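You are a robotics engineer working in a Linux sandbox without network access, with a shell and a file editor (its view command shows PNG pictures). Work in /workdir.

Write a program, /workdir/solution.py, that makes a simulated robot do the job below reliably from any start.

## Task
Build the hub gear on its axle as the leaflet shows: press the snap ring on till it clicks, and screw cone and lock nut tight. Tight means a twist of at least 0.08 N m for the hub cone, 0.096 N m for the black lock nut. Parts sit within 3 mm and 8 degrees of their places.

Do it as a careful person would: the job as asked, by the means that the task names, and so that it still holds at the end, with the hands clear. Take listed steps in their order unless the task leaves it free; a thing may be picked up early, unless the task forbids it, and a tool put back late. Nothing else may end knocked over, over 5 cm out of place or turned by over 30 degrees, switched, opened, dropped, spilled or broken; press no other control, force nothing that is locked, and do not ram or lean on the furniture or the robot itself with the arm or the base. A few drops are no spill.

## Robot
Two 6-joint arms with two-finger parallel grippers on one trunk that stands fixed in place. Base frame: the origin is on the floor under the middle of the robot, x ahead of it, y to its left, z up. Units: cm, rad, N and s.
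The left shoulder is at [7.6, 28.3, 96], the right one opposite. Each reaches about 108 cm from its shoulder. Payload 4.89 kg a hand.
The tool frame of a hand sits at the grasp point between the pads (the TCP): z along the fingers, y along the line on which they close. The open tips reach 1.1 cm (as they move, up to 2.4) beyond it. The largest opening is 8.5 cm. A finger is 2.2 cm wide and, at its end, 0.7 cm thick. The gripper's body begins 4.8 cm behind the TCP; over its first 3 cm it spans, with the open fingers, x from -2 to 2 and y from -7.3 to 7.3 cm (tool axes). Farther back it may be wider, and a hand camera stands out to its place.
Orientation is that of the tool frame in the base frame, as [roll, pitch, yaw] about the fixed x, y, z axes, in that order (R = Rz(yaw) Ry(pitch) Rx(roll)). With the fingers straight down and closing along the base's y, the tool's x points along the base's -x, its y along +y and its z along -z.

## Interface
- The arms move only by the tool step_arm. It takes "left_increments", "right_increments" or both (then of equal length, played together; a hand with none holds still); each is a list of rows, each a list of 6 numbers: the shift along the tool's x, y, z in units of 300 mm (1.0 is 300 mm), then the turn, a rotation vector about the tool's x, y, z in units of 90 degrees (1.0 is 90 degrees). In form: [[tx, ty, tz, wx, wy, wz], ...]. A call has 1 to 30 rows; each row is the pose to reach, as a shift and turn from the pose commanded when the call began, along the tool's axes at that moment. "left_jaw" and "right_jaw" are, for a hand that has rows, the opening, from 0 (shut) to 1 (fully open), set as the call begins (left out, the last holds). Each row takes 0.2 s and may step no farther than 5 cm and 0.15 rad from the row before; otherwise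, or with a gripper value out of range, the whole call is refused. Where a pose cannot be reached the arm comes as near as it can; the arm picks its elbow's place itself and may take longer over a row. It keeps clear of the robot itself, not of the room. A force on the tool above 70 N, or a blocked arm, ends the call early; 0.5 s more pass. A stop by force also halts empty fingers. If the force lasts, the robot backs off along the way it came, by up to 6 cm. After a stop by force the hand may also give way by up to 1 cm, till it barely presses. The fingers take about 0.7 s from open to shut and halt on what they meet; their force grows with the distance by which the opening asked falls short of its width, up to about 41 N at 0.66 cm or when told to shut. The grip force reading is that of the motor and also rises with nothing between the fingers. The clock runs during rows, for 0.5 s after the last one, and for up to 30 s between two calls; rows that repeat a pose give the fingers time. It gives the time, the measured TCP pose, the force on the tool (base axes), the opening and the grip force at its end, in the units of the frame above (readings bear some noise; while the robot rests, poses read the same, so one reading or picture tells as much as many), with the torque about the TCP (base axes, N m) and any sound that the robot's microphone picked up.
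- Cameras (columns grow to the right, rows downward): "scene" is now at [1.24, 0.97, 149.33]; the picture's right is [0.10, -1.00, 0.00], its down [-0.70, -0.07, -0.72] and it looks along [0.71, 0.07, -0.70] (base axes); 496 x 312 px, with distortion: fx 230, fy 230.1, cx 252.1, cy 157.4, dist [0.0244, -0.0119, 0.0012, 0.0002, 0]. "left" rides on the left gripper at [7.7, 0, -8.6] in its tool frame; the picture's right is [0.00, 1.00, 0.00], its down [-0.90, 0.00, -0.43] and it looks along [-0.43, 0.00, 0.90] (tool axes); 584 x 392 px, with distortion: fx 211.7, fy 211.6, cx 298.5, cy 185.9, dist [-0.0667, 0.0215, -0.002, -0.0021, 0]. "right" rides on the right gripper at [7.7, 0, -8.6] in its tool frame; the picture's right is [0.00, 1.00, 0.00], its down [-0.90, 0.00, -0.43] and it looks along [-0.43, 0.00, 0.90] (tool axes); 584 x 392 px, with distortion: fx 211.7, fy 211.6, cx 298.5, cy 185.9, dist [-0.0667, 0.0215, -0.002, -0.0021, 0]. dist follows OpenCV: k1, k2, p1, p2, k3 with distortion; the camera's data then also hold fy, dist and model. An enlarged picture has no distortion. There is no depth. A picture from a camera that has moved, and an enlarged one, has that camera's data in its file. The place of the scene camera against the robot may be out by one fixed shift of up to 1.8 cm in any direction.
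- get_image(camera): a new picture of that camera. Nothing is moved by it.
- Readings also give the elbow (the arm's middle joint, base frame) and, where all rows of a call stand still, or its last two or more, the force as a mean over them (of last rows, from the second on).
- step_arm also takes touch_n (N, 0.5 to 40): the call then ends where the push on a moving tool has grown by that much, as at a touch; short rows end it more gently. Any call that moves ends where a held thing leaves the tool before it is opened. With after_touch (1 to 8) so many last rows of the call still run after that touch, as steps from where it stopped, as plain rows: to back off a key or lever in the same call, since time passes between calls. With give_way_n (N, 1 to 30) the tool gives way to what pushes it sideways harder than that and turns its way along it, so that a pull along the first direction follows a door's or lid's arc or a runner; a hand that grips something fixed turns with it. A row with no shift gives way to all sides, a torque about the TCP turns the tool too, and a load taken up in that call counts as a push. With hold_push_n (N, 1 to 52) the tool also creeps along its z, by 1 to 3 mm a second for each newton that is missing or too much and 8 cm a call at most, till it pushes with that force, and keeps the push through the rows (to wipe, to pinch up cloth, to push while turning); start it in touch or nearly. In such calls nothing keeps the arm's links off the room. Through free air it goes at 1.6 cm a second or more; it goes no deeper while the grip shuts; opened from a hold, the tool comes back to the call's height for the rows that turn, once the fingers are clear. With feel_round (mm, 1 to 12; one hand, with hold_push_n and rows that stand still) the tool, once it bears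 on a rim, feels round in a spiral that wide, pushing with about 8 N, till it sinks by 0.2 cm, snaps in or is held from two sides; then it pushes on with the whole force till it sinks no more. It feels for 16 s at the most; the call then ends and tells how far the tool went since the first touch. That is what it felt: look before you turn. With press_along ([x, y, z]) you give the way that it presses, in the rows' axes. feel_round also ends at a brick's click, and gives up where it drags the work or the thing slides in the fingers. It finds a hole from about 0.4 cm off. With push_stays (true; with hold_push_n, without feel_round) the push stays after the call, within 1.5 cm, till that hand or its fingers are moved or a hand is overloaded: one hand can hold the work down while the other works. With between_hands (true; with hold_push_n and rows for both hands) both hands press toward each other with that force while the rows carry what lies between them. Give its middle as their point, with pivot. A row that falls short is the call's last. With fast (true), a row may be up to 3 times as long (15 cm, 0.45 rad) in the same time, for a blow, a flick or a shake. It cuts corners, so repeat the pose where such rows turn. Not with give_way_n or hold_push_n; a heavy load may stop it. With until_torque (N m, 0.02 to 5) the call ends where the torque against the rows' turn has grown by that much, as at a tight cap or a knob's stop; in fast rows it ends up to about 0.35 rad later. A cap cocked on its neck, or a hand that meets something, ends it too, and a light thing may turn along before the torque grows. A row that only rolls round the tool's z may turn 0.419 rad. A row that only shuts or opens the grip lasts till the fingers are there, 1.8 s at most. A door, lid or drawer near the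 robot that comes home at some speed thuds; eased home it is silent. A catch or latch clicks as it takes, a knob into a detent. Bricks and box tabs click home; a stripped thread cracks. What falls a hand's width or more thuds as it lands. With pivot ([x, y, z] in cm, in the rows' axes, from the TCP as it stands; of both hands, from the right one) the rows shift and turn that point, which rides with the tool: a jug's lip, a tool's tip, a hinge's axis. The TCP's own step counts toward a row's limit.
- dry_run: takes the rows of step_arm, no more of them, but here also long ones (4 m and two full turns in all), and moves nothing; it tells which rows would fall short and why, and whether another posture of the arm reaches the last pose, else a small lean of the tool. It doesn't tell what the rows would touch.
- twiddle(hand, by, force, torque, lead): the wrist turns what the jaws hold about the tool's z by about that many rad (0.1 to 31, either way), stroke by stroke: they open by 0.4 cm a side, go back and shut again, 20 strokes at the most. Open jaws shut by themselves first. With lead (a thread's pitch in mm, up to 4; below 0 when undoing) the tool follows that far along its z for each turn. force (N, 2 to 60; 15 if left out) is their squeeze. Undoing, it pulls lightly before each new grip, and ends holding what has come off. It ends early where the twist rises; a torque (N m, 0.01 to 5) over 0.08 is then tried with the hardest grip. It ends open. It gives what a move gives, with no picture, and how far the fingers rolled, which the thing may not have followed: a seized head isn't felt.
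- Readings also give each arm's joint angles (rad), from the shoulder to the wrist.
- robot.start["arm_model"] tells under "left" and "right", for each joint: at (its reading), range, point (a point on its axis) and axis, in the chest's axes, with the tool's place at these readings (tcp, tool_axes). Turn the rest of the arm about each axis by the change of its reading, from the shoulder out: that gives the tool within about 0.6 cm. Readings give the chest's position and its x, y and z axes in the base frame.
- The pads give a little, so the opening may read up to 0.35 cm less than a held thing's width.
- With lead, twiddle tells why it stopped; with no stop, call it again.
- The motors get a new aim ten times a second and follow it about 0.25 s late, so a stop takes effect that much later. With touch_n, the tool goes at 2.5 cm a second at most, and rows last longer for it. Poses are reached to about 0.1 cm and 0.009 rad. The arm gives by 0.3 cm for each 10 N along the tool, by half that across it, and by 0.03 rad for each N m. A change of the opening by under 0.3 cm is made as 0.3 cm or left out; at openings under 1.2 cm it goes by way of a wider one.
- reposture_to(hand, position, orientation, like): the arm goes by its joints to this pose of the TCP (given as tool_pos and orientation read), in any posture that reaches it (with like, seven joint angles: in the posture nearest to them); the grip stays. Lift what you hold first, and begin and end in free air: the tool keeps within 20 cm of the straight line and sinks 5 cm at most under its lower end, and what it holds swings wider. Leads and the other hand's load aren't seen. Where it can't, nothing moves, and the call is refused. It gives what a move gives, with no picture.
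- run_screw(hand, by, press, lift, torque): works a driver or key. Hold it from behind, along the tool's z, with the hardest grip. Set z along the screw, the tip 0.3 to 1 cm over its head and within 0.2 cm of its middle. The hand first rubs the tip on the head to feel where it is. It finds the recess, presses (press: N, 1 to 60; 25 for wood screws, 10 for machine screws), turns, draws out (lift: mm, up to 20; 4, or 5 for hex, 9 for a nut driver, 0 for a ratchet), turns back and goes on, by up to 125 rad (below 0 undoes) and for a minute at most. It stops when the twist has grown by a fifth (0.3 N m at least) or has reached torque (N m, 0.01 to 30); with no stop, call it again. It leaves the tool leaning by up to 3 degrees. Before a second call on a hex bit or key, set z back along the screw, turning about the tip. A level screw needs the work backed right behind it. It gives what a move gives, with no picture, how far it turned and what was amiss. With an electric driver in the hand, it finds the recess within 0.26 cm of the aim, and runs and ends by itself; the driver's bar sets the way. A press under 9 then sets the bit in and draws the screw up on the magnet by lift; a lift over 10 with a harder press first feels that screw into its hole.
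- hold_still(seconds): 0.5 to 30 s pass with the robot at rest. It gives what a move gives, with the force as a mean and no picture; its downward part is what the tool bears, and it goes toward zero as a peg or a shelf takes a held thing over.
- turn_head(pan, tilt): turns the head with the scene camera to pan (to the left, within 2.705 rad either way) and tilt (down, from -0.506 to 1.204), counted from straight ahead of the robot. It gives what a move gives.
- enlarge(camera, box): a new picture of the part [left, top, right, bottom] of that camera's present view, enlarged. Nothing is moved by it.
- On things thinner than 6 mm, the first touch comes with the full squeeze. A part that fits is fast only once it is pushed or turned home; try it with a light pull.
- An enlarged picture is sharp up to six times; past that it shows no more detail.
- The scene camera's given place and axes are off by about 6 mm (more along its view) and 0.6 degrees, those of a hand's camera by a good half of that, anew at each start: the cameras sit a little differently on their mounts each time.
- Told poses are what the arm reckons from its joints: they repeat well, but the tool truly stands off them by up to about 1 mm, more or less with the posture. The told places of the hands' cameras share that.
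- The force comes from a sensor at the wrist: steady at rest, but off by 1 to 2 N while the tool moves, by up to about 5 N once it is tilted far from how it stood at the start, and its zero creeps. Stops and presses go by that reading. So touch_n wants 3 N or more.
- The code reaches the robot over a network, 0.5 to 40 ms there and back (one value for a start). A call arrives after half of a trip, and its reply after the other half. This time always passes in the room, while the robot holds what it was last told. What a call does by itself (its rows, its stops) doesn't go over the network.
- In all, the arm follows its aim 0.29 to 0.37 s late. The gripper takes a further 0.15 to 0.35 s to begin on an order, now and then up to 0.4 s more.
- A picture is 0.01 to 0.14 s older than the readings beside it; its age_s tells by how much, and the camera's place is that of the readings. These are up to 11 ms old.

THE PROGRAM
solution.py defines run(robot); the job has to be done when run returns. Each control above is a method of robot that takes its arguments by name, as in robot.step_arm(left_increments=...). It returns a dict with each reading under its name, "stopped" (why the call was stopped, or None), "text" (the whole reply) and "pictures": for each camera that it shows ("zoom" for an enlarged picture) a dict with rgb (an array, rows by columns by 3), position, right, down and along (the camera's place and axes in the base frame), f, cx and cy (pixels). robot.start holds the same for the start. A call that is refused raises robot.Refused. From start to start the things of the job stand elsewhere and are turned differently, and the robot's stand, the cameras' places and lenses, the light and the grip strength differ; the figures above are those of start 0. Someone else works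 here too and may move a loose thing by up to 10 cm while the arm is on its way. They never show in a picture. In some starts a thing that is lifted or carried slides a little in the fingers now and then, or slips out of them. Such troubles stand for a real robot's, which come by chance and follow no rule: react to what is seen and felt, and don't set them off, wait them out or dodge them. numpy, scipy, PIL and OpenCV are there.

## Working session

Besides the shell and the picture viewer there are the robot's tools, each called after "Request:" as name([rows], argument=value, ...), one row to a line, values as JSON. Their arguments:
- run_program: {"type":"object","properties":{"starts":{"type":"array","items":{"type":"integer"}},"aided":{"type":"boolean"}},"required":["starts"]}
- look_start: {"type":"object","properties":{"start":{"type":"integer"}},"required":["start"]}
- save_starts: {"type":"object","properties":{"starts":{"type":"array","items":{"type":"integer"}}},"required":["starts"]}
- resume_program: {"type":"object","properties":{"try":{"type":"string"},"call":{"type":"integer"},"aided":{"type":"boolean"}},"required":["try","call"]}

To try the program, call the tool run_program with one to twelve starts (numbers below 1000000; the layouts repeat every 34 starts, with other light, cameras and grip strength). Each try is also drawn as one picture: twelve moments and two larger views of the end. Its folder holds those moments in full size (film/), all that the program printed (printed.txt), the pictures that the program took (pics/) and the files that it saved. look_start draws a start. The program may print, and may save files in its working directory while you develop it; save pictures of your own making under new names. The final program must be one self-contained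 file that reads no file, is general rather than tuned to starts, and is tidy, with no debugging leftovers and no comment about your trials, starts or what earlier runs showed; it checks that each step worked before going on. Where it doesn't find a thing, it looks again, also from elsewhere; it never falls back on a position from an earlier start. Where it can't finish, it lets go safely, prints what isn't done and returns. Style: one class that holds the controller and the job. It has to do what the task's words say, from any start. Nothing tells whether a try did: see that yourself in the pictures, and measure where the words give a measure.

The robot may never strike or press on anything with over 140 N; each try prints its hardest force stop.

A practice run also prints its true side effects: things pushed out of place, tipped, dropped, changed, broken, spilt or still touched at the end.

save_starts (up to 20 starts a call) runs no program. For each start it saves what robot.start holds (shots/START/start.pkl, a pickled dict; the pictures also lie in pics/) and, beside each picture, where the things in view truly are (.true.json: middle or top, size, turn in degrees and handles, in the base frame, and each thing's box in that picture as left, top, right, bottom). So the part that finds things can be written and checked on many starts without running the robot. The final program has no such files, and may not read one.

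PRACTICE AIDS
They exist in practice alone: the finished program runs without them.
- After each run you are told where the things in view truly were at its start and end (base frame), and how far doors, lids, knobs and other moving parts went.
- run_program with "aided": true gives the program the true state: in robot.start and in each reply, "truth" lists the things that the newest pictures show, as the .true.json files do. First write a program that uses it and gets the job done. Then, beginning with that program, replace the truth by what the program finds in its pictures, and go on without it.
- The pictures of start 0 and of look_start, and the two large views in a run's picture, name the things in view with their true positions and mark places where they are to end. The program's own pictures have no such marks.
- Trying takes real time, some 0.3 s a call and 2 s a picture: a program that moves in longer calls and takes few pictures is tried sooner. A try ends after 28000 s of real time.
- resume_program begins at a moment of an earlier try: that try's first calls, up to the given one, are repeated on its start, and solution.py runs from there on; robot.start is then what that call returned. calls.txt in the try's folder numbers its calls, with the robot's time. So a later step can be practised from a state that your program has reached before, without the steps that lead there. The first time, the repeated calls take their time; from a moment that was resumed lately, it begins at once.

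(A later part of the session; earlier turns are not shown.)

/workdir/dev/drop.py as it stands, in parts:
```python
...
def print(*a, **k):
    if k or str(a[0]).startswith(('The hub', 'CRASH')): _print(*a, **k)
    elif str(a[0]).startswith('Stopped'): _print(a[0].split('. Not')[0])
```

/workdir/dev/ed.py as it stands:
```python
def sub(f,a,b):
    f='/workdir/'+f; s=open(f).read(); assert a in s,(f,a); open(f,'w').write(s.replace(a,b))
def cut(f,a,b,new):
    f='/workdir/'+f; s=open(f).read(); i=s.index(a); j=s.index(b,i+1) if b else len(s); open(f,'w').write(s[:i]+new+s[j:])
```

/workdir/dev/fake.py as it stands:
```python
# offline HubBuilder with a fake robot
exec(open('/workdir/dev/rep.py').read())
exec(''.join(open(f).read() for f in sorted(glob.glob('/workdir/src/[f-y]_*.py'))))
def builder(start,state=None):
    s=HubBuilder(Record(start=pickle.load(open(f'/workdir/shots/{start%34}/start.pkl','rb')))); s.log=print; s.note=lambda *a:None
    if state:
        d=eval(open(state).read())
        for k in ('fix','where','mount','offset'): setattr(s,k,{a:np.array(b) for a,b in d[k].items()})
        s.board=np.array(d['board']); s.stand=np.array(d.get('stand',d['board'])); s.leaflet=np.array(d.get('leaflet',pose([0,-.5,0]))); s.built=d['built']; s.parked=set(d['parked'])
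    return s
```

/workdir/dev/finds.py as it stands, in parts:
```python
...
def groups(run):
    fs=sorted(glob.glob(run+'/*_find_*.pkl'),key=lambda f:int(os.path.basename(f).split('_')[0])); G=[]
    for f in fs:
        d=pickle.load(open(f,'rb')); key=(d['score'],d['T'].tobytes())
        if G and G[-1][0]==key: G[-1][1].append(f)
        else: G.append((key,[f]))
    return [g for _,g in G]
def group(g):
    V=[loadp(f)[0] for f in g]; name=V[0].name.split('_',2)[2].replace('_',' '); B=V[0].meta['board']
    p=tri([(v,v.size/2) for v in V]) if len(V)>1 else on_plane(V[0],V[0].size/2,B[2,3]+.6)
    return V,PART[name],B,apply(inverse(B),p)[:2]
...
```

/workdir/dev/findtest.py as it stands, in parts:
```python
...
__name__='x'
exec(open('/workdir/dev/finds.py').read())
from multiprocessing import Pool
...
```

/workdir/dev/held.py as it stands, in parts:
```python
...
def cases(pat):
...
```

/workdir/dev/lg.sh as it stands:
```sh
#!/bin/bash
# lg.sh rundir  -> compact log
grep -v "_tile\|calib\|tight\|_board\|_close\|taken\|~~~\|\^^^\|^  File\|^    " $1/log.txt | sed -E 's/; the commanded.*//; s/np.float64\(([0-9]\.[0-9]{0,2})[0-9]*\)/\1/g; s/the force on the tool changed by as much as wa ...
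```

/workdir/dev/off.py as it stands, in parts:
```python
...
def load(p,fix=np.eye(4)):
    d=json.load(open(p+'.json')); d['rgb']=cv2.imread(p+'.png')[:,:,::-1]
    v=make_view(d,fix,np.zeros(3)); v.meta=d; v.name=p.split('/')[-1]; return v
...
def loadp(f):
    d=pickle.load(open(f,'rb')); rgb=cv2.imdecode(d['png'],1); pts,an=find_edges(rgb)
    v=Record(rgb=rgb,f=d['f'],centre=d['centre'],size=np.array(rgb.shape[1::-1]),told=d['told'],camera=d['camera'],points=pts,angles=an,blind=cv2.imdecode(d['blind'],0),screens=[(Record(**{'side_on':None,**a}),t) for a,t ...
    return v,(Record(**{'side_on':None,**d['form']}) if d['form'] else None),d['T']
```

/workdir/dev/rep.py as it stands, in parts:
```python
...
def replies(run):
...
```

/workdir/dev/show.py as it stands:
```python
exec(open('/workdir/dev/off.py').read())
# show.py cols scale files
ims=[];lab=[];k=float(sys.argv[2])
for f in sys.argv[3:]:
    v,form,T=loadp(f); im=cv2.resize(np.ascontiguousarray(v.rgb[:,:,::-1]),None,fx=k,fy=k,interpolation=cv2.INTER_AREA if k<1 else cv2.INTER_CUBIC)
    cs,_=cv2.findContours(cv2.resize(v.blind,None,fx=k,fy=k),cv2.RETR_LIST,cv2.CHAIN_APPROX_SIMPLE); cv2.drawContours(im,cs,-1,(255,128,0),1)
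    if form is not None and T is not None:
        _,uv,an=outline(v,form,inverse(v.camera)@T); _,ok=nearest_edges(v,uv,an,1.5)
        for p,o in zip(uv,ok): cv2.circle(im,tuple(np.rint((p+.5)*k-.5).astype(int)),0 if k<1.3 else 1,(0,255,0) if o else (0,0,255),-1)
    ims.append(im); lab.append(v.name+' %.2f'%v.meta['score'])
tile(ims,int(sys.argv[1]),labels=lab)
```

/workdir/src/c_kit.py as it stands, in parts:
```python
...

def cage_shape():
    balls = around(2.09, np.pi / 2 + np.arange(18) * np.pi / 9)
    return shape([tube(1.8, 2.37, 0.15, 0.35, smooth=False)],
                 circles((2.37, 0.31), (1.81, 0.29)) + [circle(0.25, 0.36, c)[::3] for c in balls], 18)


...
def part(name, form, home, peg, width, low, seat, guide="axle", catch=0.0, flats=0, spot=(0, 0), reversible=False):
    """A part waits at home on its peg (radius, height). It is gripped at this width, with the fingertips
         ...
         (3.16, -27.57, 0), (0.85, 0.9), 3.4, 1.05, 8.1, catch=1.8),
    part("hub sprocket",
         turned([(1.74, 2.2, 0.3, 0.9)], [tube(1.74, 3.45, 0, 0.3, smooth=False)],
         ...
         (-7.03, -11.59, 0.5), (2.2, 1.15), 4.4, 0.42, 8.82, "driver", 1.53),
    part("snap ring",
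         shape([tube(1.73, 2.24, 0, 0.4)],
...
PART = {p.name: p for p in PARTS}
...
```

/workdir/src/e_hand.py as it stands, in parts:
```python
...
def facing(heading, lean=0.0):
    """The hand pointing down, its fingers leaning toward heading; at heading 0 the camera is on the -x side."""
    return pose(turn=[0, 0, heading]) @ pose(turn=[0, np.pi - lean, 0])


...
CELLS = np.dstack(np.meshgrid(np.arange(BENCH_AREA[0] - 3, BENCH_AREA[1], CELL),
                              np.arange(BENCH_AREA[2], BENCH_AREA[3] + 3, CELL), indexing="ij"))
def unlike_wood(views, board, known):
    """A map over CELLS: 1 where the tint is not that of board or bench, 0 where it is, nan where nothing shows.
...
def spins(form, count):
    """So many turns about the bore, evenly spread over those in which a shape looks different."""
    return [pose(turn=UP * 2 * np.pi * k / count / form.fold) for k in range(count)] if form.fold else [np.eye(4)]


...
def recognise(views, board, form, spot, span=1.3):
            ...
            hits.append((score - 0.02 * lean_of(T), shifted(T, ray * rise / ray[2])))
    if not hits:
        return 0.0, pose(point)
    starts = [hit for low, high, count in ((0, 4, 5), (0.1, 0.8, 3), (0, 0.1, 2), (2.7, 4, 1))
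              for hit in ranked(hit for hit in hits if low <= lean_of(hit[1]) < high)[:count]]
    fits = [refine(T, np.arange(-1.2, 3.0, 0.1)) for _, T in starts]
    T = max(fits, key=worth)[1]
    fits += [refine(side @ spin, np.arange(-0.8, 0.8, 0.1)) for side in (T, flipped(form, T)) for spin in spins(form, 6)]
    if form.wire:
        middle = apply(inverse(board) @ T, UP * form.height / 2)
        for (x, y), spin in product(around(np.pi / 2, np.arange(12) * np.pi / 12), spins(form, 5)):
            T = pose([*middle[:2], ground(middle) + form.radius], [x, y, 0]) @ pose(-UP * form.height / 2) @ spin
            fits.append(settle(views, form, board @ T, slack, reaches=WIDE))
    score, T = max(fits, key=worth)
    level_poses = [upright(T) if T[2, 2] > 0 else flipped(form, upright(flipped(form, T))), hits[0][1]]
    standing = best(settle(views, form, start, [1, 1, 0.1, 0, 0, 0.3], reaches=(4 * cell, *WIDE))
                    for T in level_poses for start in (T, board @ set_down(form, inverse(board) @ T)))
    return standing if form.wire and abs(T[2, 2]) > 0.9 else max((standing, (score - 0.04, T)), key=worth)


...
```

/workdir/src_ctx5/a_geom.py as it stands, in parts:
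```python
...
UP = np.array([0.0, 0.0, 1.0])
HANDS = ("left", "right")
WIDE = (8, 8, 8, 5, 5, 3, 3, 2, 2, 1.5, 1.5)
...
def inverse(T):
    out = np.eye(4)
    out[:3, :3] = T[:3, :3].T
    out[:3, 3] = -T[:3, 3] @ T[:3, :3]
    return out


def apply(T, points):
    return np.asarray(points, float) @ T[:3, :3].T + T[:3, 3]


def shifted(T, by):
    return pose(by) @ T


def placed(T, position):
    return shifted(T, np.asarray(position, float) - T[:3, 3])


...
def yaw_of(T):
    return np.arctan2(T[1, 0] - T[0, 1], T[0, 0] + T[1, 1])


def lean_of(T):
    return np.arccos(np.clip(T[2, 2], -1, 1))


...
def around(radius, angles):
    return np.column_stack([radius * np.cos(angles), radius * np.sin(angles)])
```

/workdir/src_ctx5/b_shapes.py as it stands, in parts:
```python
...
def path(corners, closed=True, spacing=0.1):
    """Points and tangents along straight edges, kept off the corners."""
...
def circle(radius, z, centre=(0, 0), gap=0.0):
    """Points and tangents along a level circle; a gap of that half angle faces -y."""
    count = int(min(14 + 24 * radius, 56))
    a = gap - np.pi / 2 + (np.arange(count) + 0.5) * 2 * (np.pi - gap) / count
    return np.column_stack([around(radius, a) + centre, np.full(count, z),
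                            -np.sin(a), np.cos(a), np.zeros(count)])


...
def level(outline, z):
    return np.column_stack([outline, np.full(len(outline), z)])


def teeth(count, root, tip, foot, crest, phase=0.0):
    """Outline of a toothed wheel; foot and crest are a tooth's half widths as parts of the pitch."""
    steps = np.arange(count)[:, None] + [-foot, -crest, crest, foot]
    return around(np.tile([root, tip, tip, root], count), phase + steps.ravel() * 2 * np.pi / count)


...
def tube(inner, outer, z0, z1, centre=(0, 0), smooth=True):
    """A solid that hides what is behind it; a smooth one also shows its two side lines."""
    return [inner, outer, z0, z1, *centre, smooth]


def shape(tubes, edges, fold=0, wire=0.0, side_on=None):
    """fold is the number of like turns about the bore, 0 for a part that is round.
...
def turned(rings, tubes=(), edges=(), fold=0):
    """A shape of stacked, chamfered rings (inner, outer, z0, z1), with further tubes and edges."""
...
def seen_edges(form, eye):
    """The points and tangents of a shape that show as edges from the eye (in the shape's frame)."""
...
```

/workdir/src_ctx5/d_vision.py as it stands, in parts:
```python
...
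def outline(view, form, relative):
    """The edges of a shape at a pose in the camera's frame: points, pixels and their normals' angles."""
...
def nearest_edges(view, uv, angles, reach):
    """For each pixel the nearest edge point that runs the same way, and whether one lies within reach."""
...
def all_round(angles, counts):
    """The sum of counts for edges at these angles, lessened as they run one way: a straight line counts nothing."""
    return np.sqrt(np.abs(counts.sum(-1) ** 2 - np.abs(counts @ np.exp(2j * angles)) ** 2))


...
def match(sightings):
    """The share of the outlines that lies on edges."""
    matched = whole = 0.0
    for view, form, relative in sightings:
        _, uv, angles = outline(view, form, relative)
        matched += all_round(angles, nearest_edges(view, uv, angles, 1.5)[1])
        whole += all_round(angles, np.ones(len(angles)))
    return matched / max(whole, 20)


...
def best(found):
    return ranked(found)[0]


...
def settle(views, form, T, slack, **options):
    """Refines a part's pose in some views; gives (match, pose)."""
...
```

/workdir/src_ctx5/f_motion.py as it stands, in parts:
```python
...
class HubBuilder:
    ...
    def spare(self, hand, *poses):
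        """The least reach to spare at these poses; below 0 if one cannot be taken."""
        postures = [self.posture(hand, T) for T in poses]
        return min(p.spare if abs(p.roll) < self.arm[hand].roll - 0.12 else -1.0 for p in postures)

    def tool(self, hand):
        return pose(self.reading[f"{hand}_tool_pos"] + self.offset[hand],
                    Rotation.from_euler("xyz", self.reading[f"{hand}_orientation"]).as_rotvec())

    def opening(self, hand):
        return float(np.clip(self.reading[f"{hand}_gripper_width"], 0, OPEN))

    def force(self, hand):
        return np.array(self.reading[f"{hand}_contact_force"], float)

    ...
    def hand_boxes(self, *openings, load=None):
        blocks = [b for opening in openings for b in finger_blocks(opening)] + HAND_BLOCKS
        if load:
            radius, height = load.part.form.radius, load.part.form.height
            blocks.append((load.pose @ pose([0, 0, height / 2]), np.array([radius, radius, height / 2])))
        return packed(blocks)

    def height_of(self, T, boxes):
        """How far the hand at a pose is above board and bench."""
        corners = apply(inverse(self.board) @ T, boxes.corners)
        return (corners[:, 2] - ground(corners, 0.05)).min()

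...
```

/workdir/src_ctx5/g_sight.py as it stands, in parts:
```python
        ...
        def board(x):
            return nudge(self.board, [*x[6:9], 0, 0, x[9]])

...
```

View /workdir/pics/m.png

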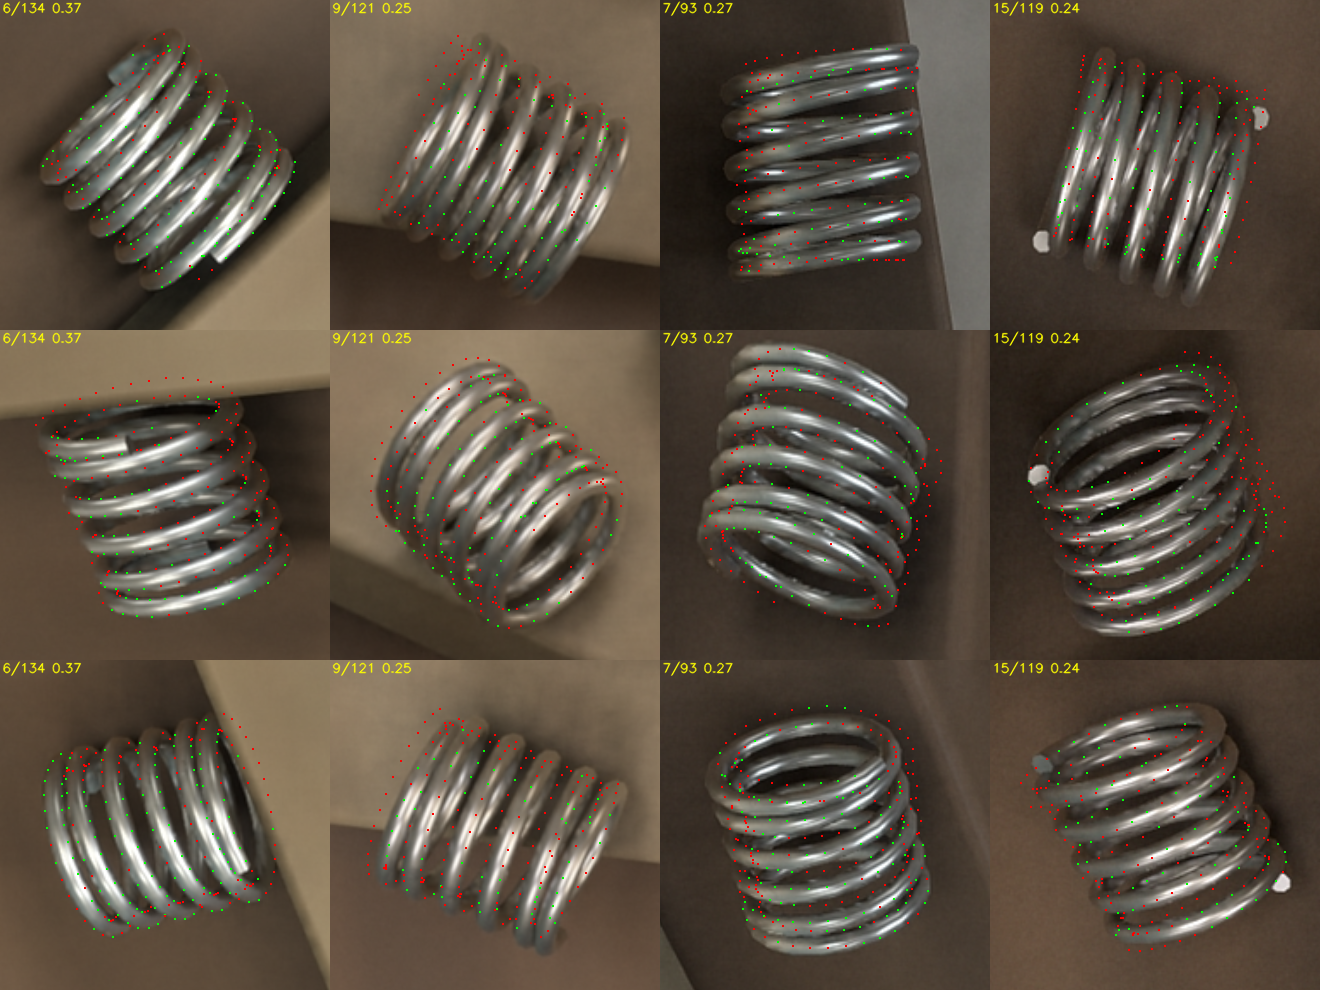

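```bash
cd /workdir && cat > dev/t.py <<'E'
exec(open('/workdir/dev/ed.py').read())
sub('src/d_vision.py','''    """The share of the outlines that lies on edges."""
    matched = whole = 0.0
    for view, form, relative in sightings:
        _, uv, angles = outline(view, form, relative)
        matched += all_round(angles, nearest_edges(view, uv, angles, 1.5)[1])
        whole += all_round(angles, np.ones(len(angles)))
    return matched / max(whole, 20)
''','''    """The share of the outlines that lies on edges; it is less where hardly any of them show."""
    matched = shown = whole = 0.0
    for view, form, relative in sightings:
        _, uv, angles = outline(view, form, relative)
        matched += all_round(angles, nearest_edges(view, uv, angles, 1.5)[1])
        shown += all_round(angles, np.ones(len(angles)))
        whole += len(seen_edges(form, inverse(relative)[:3, 3]))
    return matched / max(shown, 0.3 * whole, 20)
''')
sub('src/c_kit.py','''def cage_shape():''','''def sprocket_shape():
    top, bottom = (path(level(teeth(16, 2.905, 3.61, 0.36, 0.05), z), spacing=0.2) for z in (0.29, 0.01))
    return turned([(1.74, 2.2, 0.3, 0.9)], [tube(1.74, 3.45, 0, 0.3, smooth=False)],
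                  [top, bottom[np.hypot(*bottom[:, :2].T) < 3.4], circle(1.76, 0.01)], 16)


def cage_shape():''')
cut('src/c_kit.py','    part("hub sprocket",','    part("snap ring"','''    part("hub sprocket", sprocket_shape(), (-7.03, -11.59, 0.5), (2.2, 1.15), 4.4, 0.42, 8.82, "driver", 1.53),
''')
E
python3 dev/t.py
cat > dev/t.py <<'E'
exec(open('/workdir/dev/fake.py').read())
import collections
D=collections.defaultdict(list)
for f in glob.glob('runs/021_start*/*_*.pkl')+glob.glob('runs/018_start1*/*_*.pkl'):
    kind=os.path.basename(f)[:-4].split('_',1)[1]
    if kind.split('_')[0] not in ('pre','held','guide','after'): continue
    d=pickle.load(open(f,'rb')); b=cv2.imdecode(d['blind'],0)
    v=Record(f=d['f'],centre=d['centre'],size=np.array(b.shape[::-1]),camera=d['camera'],blind=b,screens=[(Record(**a),t) for a,t in d['screens']]); form=Record(**d['form'])
    rel=inverse(v.camera)@d['T']; _,uv,an=outline(v,form,rel)
    D[kind.rstrip('_1234')].append(all_round(an,np.ones(len(an)))/len(seen_edges(form,inverse(rel)[:3,3])))
for k in sorted(D):
    if np.min(D[k])<.4: print(k,len(D[k]),np.percentile(D[k],[0,10,50]))
E
python3 dev/t.py
```

```text
(no output)
```

```bash
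cd /workdir && cat > dev/t.py <<'E'
__name__='x'
exec(open('/workdir/dev/finds.py').read())
import warnings; warnings.simplefilter('ignore')
R={r['n']:r for r in pickle.load(open('/tmp/f1.pkl','rb'))}
P=[];N=[]
for run in sorted(glob.glob('runs/021_start*')):
    for g in groups(run):
        r=R[g[0][14:-4].replace('_find','')]
        if r['off']<0 or r['sc']<.12 or r['sc']>.6: continue
        V,part,B,spot=group(g); m=apply(inverse(B)@r['T'],UP*part.form.height/2)
        ch=unlike_wood(V,B,[]); e=np.nan_to_num(ch[np.linalg.norm(CELLS-m[:2],axis=2)<part.form.radius]).mean()
        (P if r['err']<.45 else N).append('%s %.2f/%.2f'%(r['n'].replace('clutch_','').replace('planet_',''),r['sc'],e))
print('POS',', '.join(P)); print('NEG',', '.join(N))
E
python3 dev/t.py
```

```text
POS 1/049_sun_gear 0.56/0.65, 1/113_spring 0.59/0.62, 1/142_ball_cage 0.58/0.36, 11/033_carrier 0.55/0.76, 11/038_carrier 0.57/0.63, 11/104_gear_ring 0.59/0.37, 11/118_clutch 0.60/0.53, 11/194_hub_cone 0.55/0.63, 13/112_spring 0.51/0.62, 13/120_spring 0.53/0.60, 14/033_carrier 0.50/0.82, 14/038_carrier 0.56/0.80, 14/097_clutch 0.58/0.55, 14/117_spring 0.48/0.54, 14/127_spring 0.47/0.52, 15/033_carrier 0.58/0.61, 15/108_spring 0.50/0.62, 15/113_spring 0.26/0.80, 15/116_spring 0.25/0.74, 15/119_spring 0.24/0.81, 15/130_spring 0.30/0.84, 15/133_spring 0.24/0.82, 15/136_spring 0.30/0.85, 15/139_spring 0.24/0.81, 18/101_spring 0.50/0.72, 18/155_hub_sprocket 0.38/0.62, 18/168_hub_sprocket 0.35/0.63, 18/176_hub_sprocket 0.37/0.62, 18/184_hub_sprocket 0.37/0.63, 3/041_carrier 0.57/0.27, 4/043_carrier 0.60/0.88, 4/111_spring 0.54/0.47, 5/061_sun_gear 0.55/0.70, 5/120_spring 0.54/0.52, 5/202_hub_cone 0.52/0.47, 5/205_hub_cone 0.56/0.48, 5/208_hub_cone 0.54/0.47, 6/033_carrier 0.57/0.60, 6/049_sun_gear 0.47/0.70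, 6/081_gear_3 0.51/0.35, 6/134_spring 0.37/0.78, 6/139_spring 0.23/0.74, 7/081_spring 0.40/0.69, 7/087_spring 0.27/0.66, 7/090_spring 0.23/0.66, 7/093_spring 0.27/0.69, 7/096_spring 0.27/0.72, 7/099_spring 0.28/0.67, 7/102_spring 0.28/0.70, 7/105_spring 0.29/0.69, 9/095_gear_ring 0.22/0.68, 9/113_spring 0.55/0.60, 9/121_spring 0.25/0.63
NEG 1/095_gear_ring 0.25/0.82, 13/117_spring 0.23/0.08, 14/100_clutch 0.12/0.24, 15/124_spring 0.15/0.89, 15/127_spring 0.24/1.00, 18/074_carrier_plate 0.13/0.31, 18/123_ball_ring 0.42/0.81, 18/152_hub_sprocket 0.25/0.34, 6/046_sun_gear 0.30/0.00, 9/074_carrier_plate 0.15/0.28, 9/161_driver 0.16/0.62, 9/166_driver 0.22/0.62
```

```bash
cd /workdir && cat > dev/t.py <<'E'
exec(open('/workdir/dev/ed.py').read())
sub('src/e_hand.py','''            fits.append(settle(views, form, board @ T, slack, reaches=WIDE))
''','''            fits.append(settle(views, form, board @ T, slack, reaches=WIDE))
        for _ in range(2):
            T = max(fits, key=worth)[1]
            fits += [settle(views, form, shifted(T, [x, y, 0]) @ spin, slack, reaches=(12, *WIDE))
                     for (x, y), spin in product(around(0.17, np.arange(5) * 0.4 * np.pi), spins(form, 7))]
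''')
E
python3 dev/t.py; export OMP_NUM_THREADS=1 OPENBLAS_NUM_THREADS=1; timeout 570 python3 dev/findtest.py /tmp/f2.pkl 'spring|sprocket|plate|15/096|18/123|9/095|11/191'
```

```text
76 mean t 4.581580425563612 max 12.259613513946533
11/191_hub_cone              old 0.10 new 0.10 off 1.7 err 0.39 dz -0.50 lean 0 dl 121
15/113_clutch_spring         old 0.22 new 0.38 off 1.7 err 0.19 dz -0.00 lean 92 dl 2
15/116_clutch_spring         old 0.26 new 0.28 off 0.2 err 0.06 dz 0.00 lean 94 dl 4
15/119_clutch_spring         old 0.26 new 0.24 off 0.1 err 0.20 dz -0.02 lean 90 dl 0
15/130_clutch_spring         old 0.29 new 0.30 off 0.2 err 0.14 dz 0.05 lean 90 dl 0
15/133_clutch_spring         old 0.25 new 0.32 off 0.2 err 0.17 dz 0.06 lean 91 dl 1
15/136_clutch_spring         old 0.33 new 0.30 off 0.2 err 0.23 dz -0.03 lean 92 dl 2
15/139_clutch_spring         old 0.30 new 0.31 off 0.2 err 0.33 dz -0.05 lean 93 dl 3
18/123_ball_ring             old 0.19 new 0.34 off 7.2 err 7.00 dz 4.36 lean 10 dl 8
6/134_clutch_spring          old 0.38 new 0.37 off 0.1 err 0.05 dz -0.07 lean 90 dl 0
6/139_clutch_spring          old 0.36 new 0.25 off 0.6 err 0.05 dz -0.11 lean 89 dl 1
7/081_clutch_spring          old 0.24 new 0.40 off 0.1 err 0.10 dz 0.00 lean 91 dl 1
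7/090_clutch_spring          old 0.31 new 0.36 off 0.1 err 0.12 dz 0.05 lean 90 dl 0
7/093_clutch_spring          old 0.28 new 0.38 off 0.1 err 0.09 dz 0.06 lean 89 dl 1
7/096_clutch_spring          old 0.30 new 0.36 off 0.0 err 0.15 dz 0.06 lean 88 dl 2
7/099_clutch_spring          old 0.28 new 0.40 off 0.0 err 0.10 dz 0.06 lean 91 dl 1
7/102_clutch_spring          old 0.31 new 0.39 off 0.0 err 0.14 dz 0.02 lean 90 dl 0
7/105_clutch_spring          old 0.34 new 0.44 off 0.2 err 0.08 dz 0.04 lean 89 dl 1
9/095_gear_ring              old 0.19 new 0.22 off 1.6 err 0.30 dz -0.33 lean 0 dl 21
9/121_clutch_spring          old 0.33 new 0.39 off 0.2 err 0.11 dz -0.01 lean 88 dl 2
```

```bash
cd /workdir && cat > dev/t.py <<'E'
exec(open('/workdir/dev/ed.py').read())
sub('src/e_hand.py','''    if form.wire:
        middle = apply(inverse(board) @ T''','''    if form.wire and best(fits)[0] < 0.44:
        middle = apply(inverse(board) @ T''')
E
python3 dev/t.py
python3 dev/show.py 4 0.55 runs/021_start7/041_find_planet_carrier.pkl runs/021_start15/116_find_clutch_spring.pkl runs/021_start7/088_find_clutch_spring.pkl runs/021_start5/205_find_hub_cone.pkl runs/021_start13/170_find_hub_cone.pkl runs/021_start13/171_find_hub_cone.pkl runs/021_start18/163_find_hub_sprocket.pkl runs/021_start9/225_find_lock_washer.pkl; ls runs/021_start9/film; ls runs/021_start9/pics | tail -3; ls runs/021_start9/pics | wc -l
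```

```text
00_0s.png
01_44s.png
02_92s.png
03_205s.png
04_324s.png
05_461s.png
06_708s.png
07_921s.png
08_1141s.png
09_1406s.png
10_1645s.png
11_2027s.png
994_zoom.png
998_zoom.json
998_zoom.png
702
```

View /workdir/pics/m.png

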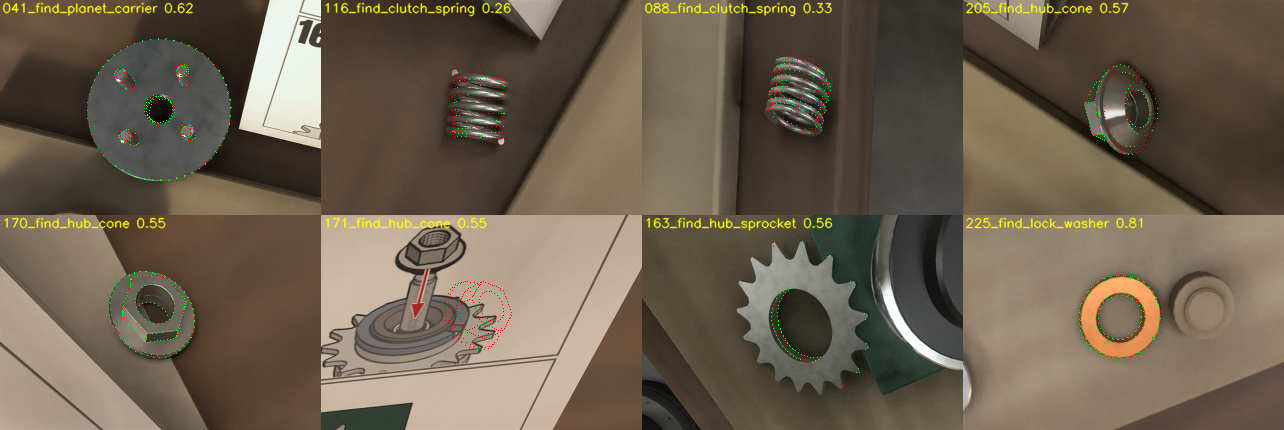

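```bash
cd /workdir && cat > dev/cases.py <<'E'
__name__='x'
exec(open('/workdir/dev/finds.py').read())
CASES=[(7,41,69),(15,116,318),(7,87,236),(5,205,653),(13,170,581),(18,163,451),(9,225,876)]
def case(k,n,st,run='021'):
    s=builder(k,f'runs/{run}_start{k}/state_{st}.txt'); f=glob.glob(f'runs/{run}_start{k}/{n:03d}_find*')[0]; v,form,T=loadp(f); part=PART[v.name.split('_',2)[2].replace('_',' ')]
    s.where[part.name]=T; return s,part
E
cat > dev/t.py <<'E'
exec(open('/workdir/dev/cases.py').read())
for c in CASES:
    s,part=case(*c); T=inverse(s.board)@s.where[part.name]
    print(c,part.name,apply(T,UP*part.form.height/2),'axis',T[:3,2],'leaflet',s.leaflet[:3,3],np.degrees(yaw_of(s.leaflet)).round(1),'spare',[round(s.spare(h,placed(facing(0),s.where[part.name][:3,3]+UP*2)),1) for h in HANDS])
E
python3 dev/t.py; dev/lg.sh runs/021_start9 | uniq -f2 | tail -32 | cut -c1-140; grep -n "refused" runs/021_start15/log.txt | cut -c1-300
```

```text
(7, 41, 69) planet carrier [ 9.786 24.339  0.368] axis [ 0.097 -0.007  0.995] leaflet [0.    0.281 0.   ] -0.3 spare [np.float64(-9.9), np.float64(-10.1)]
(15, 116, 318) clutch spring [ 9.529 22.494 -0.462] axis [ 0.487 -0.873 -0.018] leaflet [ 0.    -0.507  0.   ] 0.2 spare [np.float64(7.6), np.float64(-18.6)]
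(7, 87, 236) clutch spring [-15.505  12.881  -0.458] axis [ 0.18   0.984 -0.01 ] leaflet [0.    0.281 0.   ] -0.3 spare [np.float64(11.1), np.float64(17.4)]
(5, 205, 653) hub cone [  8.892 -24.308  -0.154] axis [-0.608  0.598 -0.522] leaflet [-0.018 -0.133  0.   ] -0.1 spare [np.float64(-5.9), np.float64(-0.8)]
(13, 170, 581) hub cone [ 16.042 -21.663  -0.361] axis [-0.011 -0.396  0.918] leaflet [ 0.    -0.495  0.   ] 0.2 spare [np.float64(-11.3), np.float64(-9.9)]
(18, 163, 451) hub sprocket [-6.445  0.59   1.323] axis [ 0.418  0.    -0.909] leaflet [ 0.    -0.297  0.   ] -0.6 spare [np.float64(14.9), np.float64(15.1)]
(9, 225, 876) lock washer [-10.992 -21.004   0.1  ] axis [0. 0. 1.] leaflet [ 0.    -0.379  0.   ] -0.3 spare [np.float64(3.5), np.float64(12.7)]
910 candidate [-11.05 -21. ] 0.88
916 225_find_lock_washer 0.80 [-10.99 -21.00 0. ] 0.0
916 PLAN lock washer left lean 0 cost 2.8 gap 0.03 drop 0.0 spare 2.2
920 228_pre_lock_washer 0.88 [-0.02 -0.03 0. ]
922 down [0.00 0.01 0.05] [0.4 -0.7 0.5] True
924 pinch 1.55 0.8 [-0.9 -0.4 7.2]
924 TROUBLE the lock washer is not gripped as meant
933 229_find_lock_washer 0.82 [-11.05 -21.01 0.04] 0.0
933 PLAN lock washer left lean 0 cost 2.7 gap 0.08 drop 0.0 spare 2.2
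937 232_pre_lock_washer 0.82 [0.00 -0.06 0. ]
939 down [-0.05 0.00 0.07] [0.8 -0.5 0.4] True
941 pinch 1.52 0.1 [-0.3 -0.9 6.2]
941 TROUBLE the lock washer is not gripped as meant
951 233_find_lock_washer 0.85 [-11.12 -20.94 0.04] 0.0
951 PLAN lock washer left lean 0 cost 3.3 gap 0.07 drop 0.0 spare 2.2
955 236_pre_lock_washer 0.84 [0.02 -0.01 0. ]
957 down [-0.04 0.02 0.07] [0.2 -0.2 0.4] True
959 pinch 1.55 1.3 [-1.7 0.5 8. ]
959 TROUBLE the lock washer is not gripped as meant
969 237_find_lock_washer 0.75 [-11.23 -20.95 0.05 ] 0.0
969 PLAN lock washer left lean 0 cost 3.7 gap 0.02 drop 0.0 spare 2.6
973 240_pre_lock_washer 0.87 [0.04 -0.00 0. ]
975 down [0.04 -0.02 0.06] [0.3 -0.9 0.5] True
977 pinch 1.52 0.5 [-1.8 0.8 7.3]
977 TROUBLE the lock washer is not gripped as meant
987 241_find_lock_washer 0.74 [-11.23 -20.93 0.00] 0.0
987 PLAN lock washer left lean 0 cost 4.2 gap 0.04 drop 0.0 spare 2.6
991 244_pre_lock_washer 0.84 [0.01 -0.01 0. ]
993 down [0.01 0.03 0.05] [0.6 -0.7 0.4] True
995 pinch 1.55 0.3 [0.5 0.8 6.1]
995 TROUBLE the lock washer is not gripped as meant
997 FAILED the lock washer could not be fitted
283:[565 1166s 1761r] TROUBLE the robot refused a move: row 1 steps farther than a row can; nothing moved
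```

View /workdir/runs/021_start9/film/11_2027s.png

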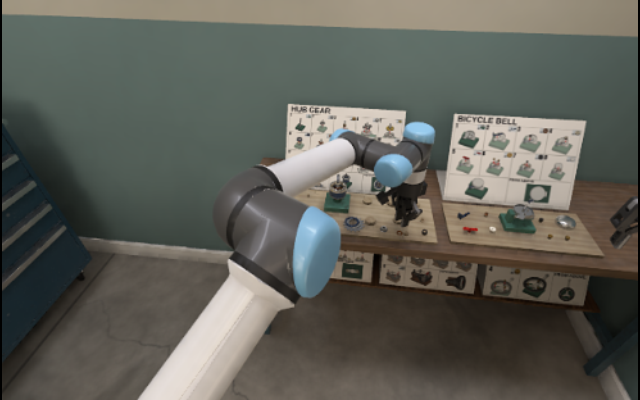

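```bash
cd /workdir && cat > dev/t.py <<'E'
exec(open('/workdir/dev/fake.py').read())
s=builder(9,'runs/021_start9/state_876.txt')
for r in replies('runs/021_start9'):
    if r['n'] in (922,923,924,939,940,941):
        s.reading.update(r); T=s.tool('left'); print(r['n'],r['args'],'h %.3f'%s.height_of(T,s.hand_boxes(s.opening('left'))),s.opening('left'),s.force('left'),'lean %.1f'%(180-np.degrees(lean_of(T))),r['other'])
print(s.board[2,3],s.offset)
for r in replies('runs/021_start15'):
    if r['n'] in (563,564,565): print(r['n'],r['control'],r['args'],r['other'])
E
python3 dev/t.py; cat dev/exp9.py; for k in 4 7 14; do dev/lg.sh runs/020_start$k | grep -v "find\|pre_\|PLAN\|cand\|stock\|down" | uniq -f2 | tail -14 | cut -c1-130; done;  dev/lg.sh runs/021_start15 | grep "^56[0-5]"
```

```text
922 {'touch_n': 6, 'left_increments': (8, [-0.0001, -0.0, 0.087, 0.0003, -0.0004, 0.0003])} h 0.011 2.92 [ 0.4 -0.7  0.5] lean 0.1 []
923 {'left_increments': (5, [-0.0, -0.0001, 0.0046, 0.0002, -0.0003, 0.0002])} h 0.005 2.92 [ 0.8 -0.6  2.8] lean 0.0 []
924 {'left_jaw': 0.18, 'left_increments': (1, [0.0, 0.0, 0.0, 0.0, 0.0, 0.0])} h 0.178 1.55 [-0.9 -0.4  7.2] lean 0.1 []
939 {'touch_n': 6, 'left_increments': (8, [0.0002, 0.0, 0.0869, 0.0002, -0.0006, -0.0001])} h 0.039 2.92 [ 0.8 -0.5  0.4] lean 0.2 []
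940 {'left_increments': (6, [0.0003, -0.0, 0.0062, 0.0002, -0.0005, -0.0001])} h 0.014 2.92 [ 0.4 -1.   2.7] lean 0.3 []
941 {'left_jaw': 0.18, 'left_increments': (1, [0.0, 0.0, 0.0, 0.0, 0.0, 0.0])} h 0.190 1.52 [-0.3 -0.9  6.2] lean 0.3 []
75.20310077552203 {'left': array([-0.006, -0.116,  0.06 ]), 'right': array([0., 0., 0.]), 'scene': array([0., 0., 0.])}
563 enlarge {'camera': 'right', 'box': [228, 180, 375, 279]} ['3.86 times; it has an f, cx and cy of its own']
564 step_arm {'right_increments': (30, [-0.019, -1.211, 0.1372, -0.0, -0.0, -0.0018])} []
565 step_arm {'right_increments': (30, [0.0285, -0.0727, 0.0134, -0.1604, -0.1044, -1.7069])} ['right hand out of reach, approached as far as the arm can: row 1 (row 1: joint 6 at its end (1 is at the shoulder); short by 1.8 cm and 0.017 rad)']

def run(robot):
    s = Dev(robot)
    try:
        s.take_stock(s.map_bench())
        for name in ('lock washer', 'carrier plate'):
          try:
            part = PART[name]; s.snapshot(name); W = {'lock washer': 2.0, 'carrier plate': 4.44}[name]
            sj = s.set_jaw
            def soft(hand, o):
                if o == 0: sj(hand, W + 0.17); sj(hand, W - 0.17)
                sj(hand, o)
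            s.set_jaw = soft
            plan = s.plan(part, fitting_grips(part), []); s.take(part, plan); s.put_aside(plan.hand); s.set_jaw = sj; s.find(part)
            g = [(0, part.width, pose(UP * 0.1) @ facing(0) @ pose([0, 0, -tip_reach(part.width)]))]
            plan = s.plan(part, g, [])
            hand = plan.hand; take = plan.lying @ plan.grip
            s.travel(hand, shifted(take, UP * 3), jaw=part.width + 0.9)
            s.move(hand, shifted(take, UP * 0.3)); s.move(hand, shifted(take, -UP * 0.6), step=0.08, touch_n=4)
            take = shifted(take, UP * ((s.tool(hand) - take)[2, 3] + tip_reach(W) - tip_reach(s.opening(hand)) + 0.01))
            for stages in ((0.2, -0.12, -9), (-0.12, -9), (0.03, -0.3, -9), (0.03, -9), (-0.04, -9)):
                for h in (0.1, 0.03, -0.05):
                    s.move(hand, shifted(take, UP * 1.0), jaw=part.width + 0.9); s.move(hand, shifted(take, UP * h), step=0.5)
                    out = ['%.2f' % (s.tool(hand) - take)[2, 3]]
                    for d in stages:
                        s.set_jaw(hand, max(W + d, 0))
                        out.append('| z%.2f o%.2f %.0fN' % ((s.tool(hand) - take)[2, 3], s.opening(hand) - W, s.reading[hand + '_grip_force']))
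                        if d < -0.1 and s.reading[hand + '_grip_force'] < 3 and (s.tool(hand) - take)[2, 3] > .15: break
                    s.log('GRIP', stages, h, *out)
                    s.set_jaw(hand, part.width + 0.9)
            s.move(hand, shifted(take, UP * 3.5))
          except RuntimeError as e:
            s.log('TROUBLE', e); s.recover()
    except Exception:
        s.log(traceback.format_exc()); print("CRASH")
245 >> step_arm ['stops so far: 1, the hardest at 70 N']
249 >> step_arm ['stops so far: 2, the hardest at 70 N', 'stopped in row 1 (left hand): the force on the tool passed its limit at 
249 GRIP (0.03, -9) 0.1 0.08 | z0.08 o0.08 0N | z0.54 o-2.84 46N
250 >> step_arm ['stops so far: 2, the hardest at 70 N']
254 GRIP (0.03, -9) 0.03 0.01 | z0.01 o0.08 0N | z0.04 o-0.04 45N
255 >> step_arm ['stops so far: 2, the hardest at 70 N']
259 GRIP (0.03, -9) -0.05 -0.03 | z-0.03 o0.08 0N | z0.02 o-0.04 45N
260 >> step_arm ['stops so far: 2, the hardest at 70 N']
264 GRIP (-0.04, -9) 0.1 0.12 | z0.13 o0.00 0N | z0.55 o-2.84 46N
265 >> step_arm ['stops so far: 2, the hardest at 70 N']
269 GRIP (-0.04, -9) 0.03 -0.02 | z-0.00 o-0.04 0N | z0.03 o-0.04 45N
270 >> step_arm ['stops so far: 2, the hardest at 70 N']
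274 GRIP (-0.04, -9) -0.05 -0.07 | z-0.00 o0.00 0N | z0.03 o-0.04 36N
275 >> step_arm ['stops so far: 2, the hardest at 70 N']
226 >> step_arm ['stopped in row 1 (right hand): the held thing left the tool
226 GRIP (-0.12, -9) 0.03 0.04 | z0.04 o-0.05 2N | z0.55 o-2.76 42N
230 GRIP (-0.12, -9) -0.05 0.11 | z0.26 o-0.07 3N
235 GRIP (0.03, -0.3, -9) 0.1 0.18 | z0.29 o0.07 1N | z0.34 o-0.31 1N
240 >> step_arm ['stopped in row 1 (right hand): the held thing left the tool
240 GRIP (0.03, -0.3, -9) 0.03 -0.01 | z0.02 o0.07 0N | z0.33 o-0.24 0N
246 GRIP (0.03, -0.3, -9) -0.05 -0.04 | z-0.00 o0.05 0N | z0.03 o-0.05 20N | z0.03 o-0.05 40N
251 GRIP (0.03, -9) 0.1 0.09 | z0.09 o0.00 0N | z0.54 o-2.76 42N
256 GRIP (0.03, -9) 0.03 -0.03 | z-0.00 o0.00 0N | z0.06 o-0.05 42N
261 GRIP (0.03, -9) -0.05 -0.06 | z-0.00 o0.05 0N | z0.03 o-0.05 33N
266 GRIP (-0.04, -9) 0.1 0.17 | z0.17 o0.05 0N | z0.54 o-2.76 42N
271 >> step_arm ['stopped in row 1 (right hand): the held thing left the tool
271 GRIP (-0.04, -9) 0.03 -0.05 | z0.05 o0.00 0N | z0.53 o-2.76 42N
276 GRIP (-0.04, -9) -0.05 -0.04 | z0.03 o0.05 1N | z0.05 o-0.07 42N
207 GRIP (0.2, -0.12, -9) 0.03 -0.04 | z-0.04 o0.23 0N | z0.00 o-0.03 3N | z0.01 o-0.03 39N
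213 GRIP (0.2, -0.12, -9) -0.05 -0.10 | z-0.02 o0.20 0N | z0.02 o-0.03 4N | z0.03 o-0.03 40N
218 GRIP (-0.12, -9) 0.1 0.07 | z0.08 o-0.03 1N | z0.51 o-2.76 45N
223 GRIP (-0.12, -9) 0.03 0.04 | z0.04 o-0.03 1N | z0.08 o-0.03 36N
228 GRIP (-0.12, -9) -0.05 -0.08 | z0.01 o-0.03 3N | z0.02 o-0.03 39N
233 GRIP (0.03, -0.3, -9) 0.1 0.07 | z0.07 o0.08 0N | z0.34 o-0.47 0N
239 GRIP (0.03, -0.3, -9) 0.03 -0.03 | z0.00 o0.03 0N | z0.01 o-0.03 17N | z0.06 o-0.03 40N
245 GRIP (0.03, -0.3, -9) -0.05 -0.09 | z-0.01 o0.03 0N | z0.02 o-0.03 18N | z0.02 o-0.03 42N
250 GRIP (0.03, -9) 0.1 0.09 | z0.09 o0.08 0N | z0.54 o-2.76 45N
255 GRIP (0.03, -9) 0.03 0.06 | z0.07 o0.03 0N | z0.11 o-0.03 43N
260 GRIP (0.03, -9) -0.05 -0.07 | z-0.01 o0.00 0N | z0.02 o-0.03 44N
265 GRIP (-0.04, -9) 0.1 0.11 | z0.10 o0.00 0N | z0.54 o-2.76 45N
270 GRIP (-0.04, -9) 0.03 -0.05 | z0.02 o0.03 0N | z0.09 o-0.03 42N
275 GRIP (-0.04, -9) -0.05 -0.09 | z-0.01 o0.00 0N | z0.02 o-0.03 45N
560 pinch 3.4 24.0 [1. -0.6 -1.1]
561 grip 3.4 39.8 [0.5 -0.4 -1.1]
563 151_held_driver 0.78 [0.01 -0.02 0.00] [0.13 -0.96 0. ] TRUE [9.6 -29.54] z [1.5 6.5] yaw -32 tilt 25
563 ASIDE [-7.56 4.61] 1.83 165.0
565 >> step_arm ['right hand out of reach, approached as far as the arm can: row 1 (row 1: joint 6 at its end (1 is at the shoulder); short by 1.8 cm and 0.01 r
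565 TROUBLE the robot refused a move: row 1 steps farther than a row can; nothing moved
```

```bash
cd /workdir && for k in 4 7 14; do dev/lg.sh runs/020_start$k | sed -n '/STATE lock washer/,/STATE carrier/p' | grep "GRIP\|TROUBLE" | cut -c10-100; echo; done
```

```text
0.2, -0.12, -9) 0.1 0.12 | z0.12 o0.16 0N | z0.12 o-0.16 0N | z0.20 o-2.00 36N
(0.2, -0.12, -9) 0.03 0.05 | z0.05 o0.20 0N | z0.07 o-0.08 0N | z0.17 o-2.00 36N
(0.2, -0.12, -9) -0.05 -0.04 | z-0.00 o0.20 0N | z0.09 o-0.16 2N | z0.19 o-2.00 32N
(-0.12, -9) 0.1 0.14 | z0.17 o-0.12 1N
(-0.12, -9) 0.03 0.02 | z0.04 o-0.08 0N | z0.18 o-2.00 36N
(-0.12, -9) -0.05 -0.06 | z-0.01 o-0.08 0N | z0.03 o-0.16 46N
(0.03, -0.3, -9) 0.1 0.10 | z0.10 o0.04 0N | z0.11 o-0.20 2N | z0.19 o-2.00 36N
(0.03, -0.3, -9) 0.03 0.05 | z0.04 o0.00 0N | z0.20 o-0.64 0N
(0.03, -0.3, -9) -0.05 -0.04 | z0.01 o0.08 1N | z0.13 o-0.28 2N | z0.17 o-2.00 36N
(0.03, -9) 0.1 0.13 | z0.13 o0.00 0N | z0.17 o-2.00 36N
(0.03, -9) 0.03 0.04 | z0.04 o0.00 0N | z0.18 o-2.00 37N
(0.03, -9) -0.05 0.14 | z0.18 o0.00 1N | z0.18 o-2.00 36N
(-0.04, -9) 0.1 0.10 | z0.10 o0.00 1N | z0.19 o-2.00 36N
(-0.04, -9) 0.03 0.07 | z0.07 o0.00 0N | z0.20 o-2.00 37N
(-0.04, -9) -0.05 -0.03 | z0.01 o0.00 0N | z-0.01 o-2.00 36N

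0.2, -0.12, -9) 0.1 0.08 | z0.08 o0.23 0N | z0.08 o-0.08 0N | z0.15 o-2.00 32N
(0.2, -0.12, -9) 0.03 0.02 | z0.02 o0.21 0N | z0.02 o-0.13 0N | z0.17 o-2.00 32N
(0.2, -0.12, -9) -0.05 -0.04 | z-0.00 o0.21 0N | z-0.01 o-0.13 3N | z-0.01 o-0.15 34N
(-0.12, -9) 0.1 0.06 | z0.06 o-0.15 0N | z0.18 o-2.00 32N
(-0.12, -9) 0.03 0.04 | z0.05 o-0.13 0N | z0.17 o-2.00 32N
(-0.12, -9) -0.05 -0.07 | z-0.02 o-0.13 0N | z0.01 o-0.15 32N
(0.03, -0.3, -9) 0.1 0.08 | z0.08 o0.04 0N | z0.10 o-0.25 0N | z0.15 o-2.00 33N
(0.03, -0.3, -9) 0.03 0.03 | z0.03 o-0.01 0N | z0.10 o-0.27 1N | z0.15 o-2.00 32N
(0.03, -0.3, -9) -0.05 -0.06 | z-0.01 o0.04 0N | z-0.00 o-0.13 20N | z-0.00 o-0.15 42N
(0.03, -9) 0.1 0.12 | z0.12 o0.04 0N | z0.17 o-2.00 32N
(0.03, -9) 0.03 -0.00 | z0.01 o-0.01 0N | z0.03 o-2.00 34N
(0.03, -9) -0.05 -0.07 | z-0.02 o-0.01 0N | z-0.04 o-2.00 32N
(-0.04, -9) 0.1 0.08 | z0.08 o-0.01 0N | z0.09 o-2.00 34N
(-0.04, -9) 0.03 0.01 | z0.01 o-0.01 0N | z0.01 o-2.00 34N
(-0.04, -9) -0.05 -0.02 | z-0.00 o-0.01 0N | z-0.00 o-2.00 34N

0.2, -0.12, -9) 0.1 0.09 | z0.09 o0.20 0N | z0.09 o-0.12 0N | z0.14 o-2.00 35N
(0.2, -0.12, -9) 0.03 0.05 | z0.04 o0.20 0N | z0.04 o-0.12 0N | z0.15 o-2.00 35N
(0.2, -0.12, -9) -0.05 -0.07 | z-0.03 o0.20 0N | z-0.02 o-0.09 1N | z-0.01 o-0.17 41N
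(-0.12, -9) 0.1 0.04 | z0.04 o-0.09 0N | z0.15 o-2.00 35N
(-0.12, -9) 0.03 0.12 | z0.17 o-0.09 0N
(-0.12, -9) -0.05 0.10 | z0.15 o-0.03 1N
(0.03, -0.3, -9) 0.1 0.09 | z0.18 o0.03 0N | z0.16 o-0.29 0N
(0.03, -0.3, -9) 0.03 0.04 | z-0.01 o0.03 0N | z0.19 o-0.55 0N
(0.03, -0.3, -9) -0.05 -0.06 | z-0.02 o0.03 0N | z-0.01 o-0.12 17N | z-0.01 o-0.17 45N
(0.03, -9) 0.1 0.04 | z0.07 o0.03 0N | z0.18 o-2.00 35N
(0.03, -9) 0.03 0.02 | z0.02 o0.00 0N | z0.13 o-2.00 35N
(0.03, -9) -0.05 -0.06 | z-0.03 o0.00 1N | z-0.02 o-0.17 45N
(-0.04, -9) 0.1 0.04 | z0.03 o-0.09 0N | z0.15 o-2.00 36N
(-0.04, -9) 0.03 0.12 | z0.17 o0.00 1N | z0.16 o-2.00 35N
(-0.04, -9) -0.05 0.09 | z0.13 o0.03 1N | z0.16 o-2.00 34N
```

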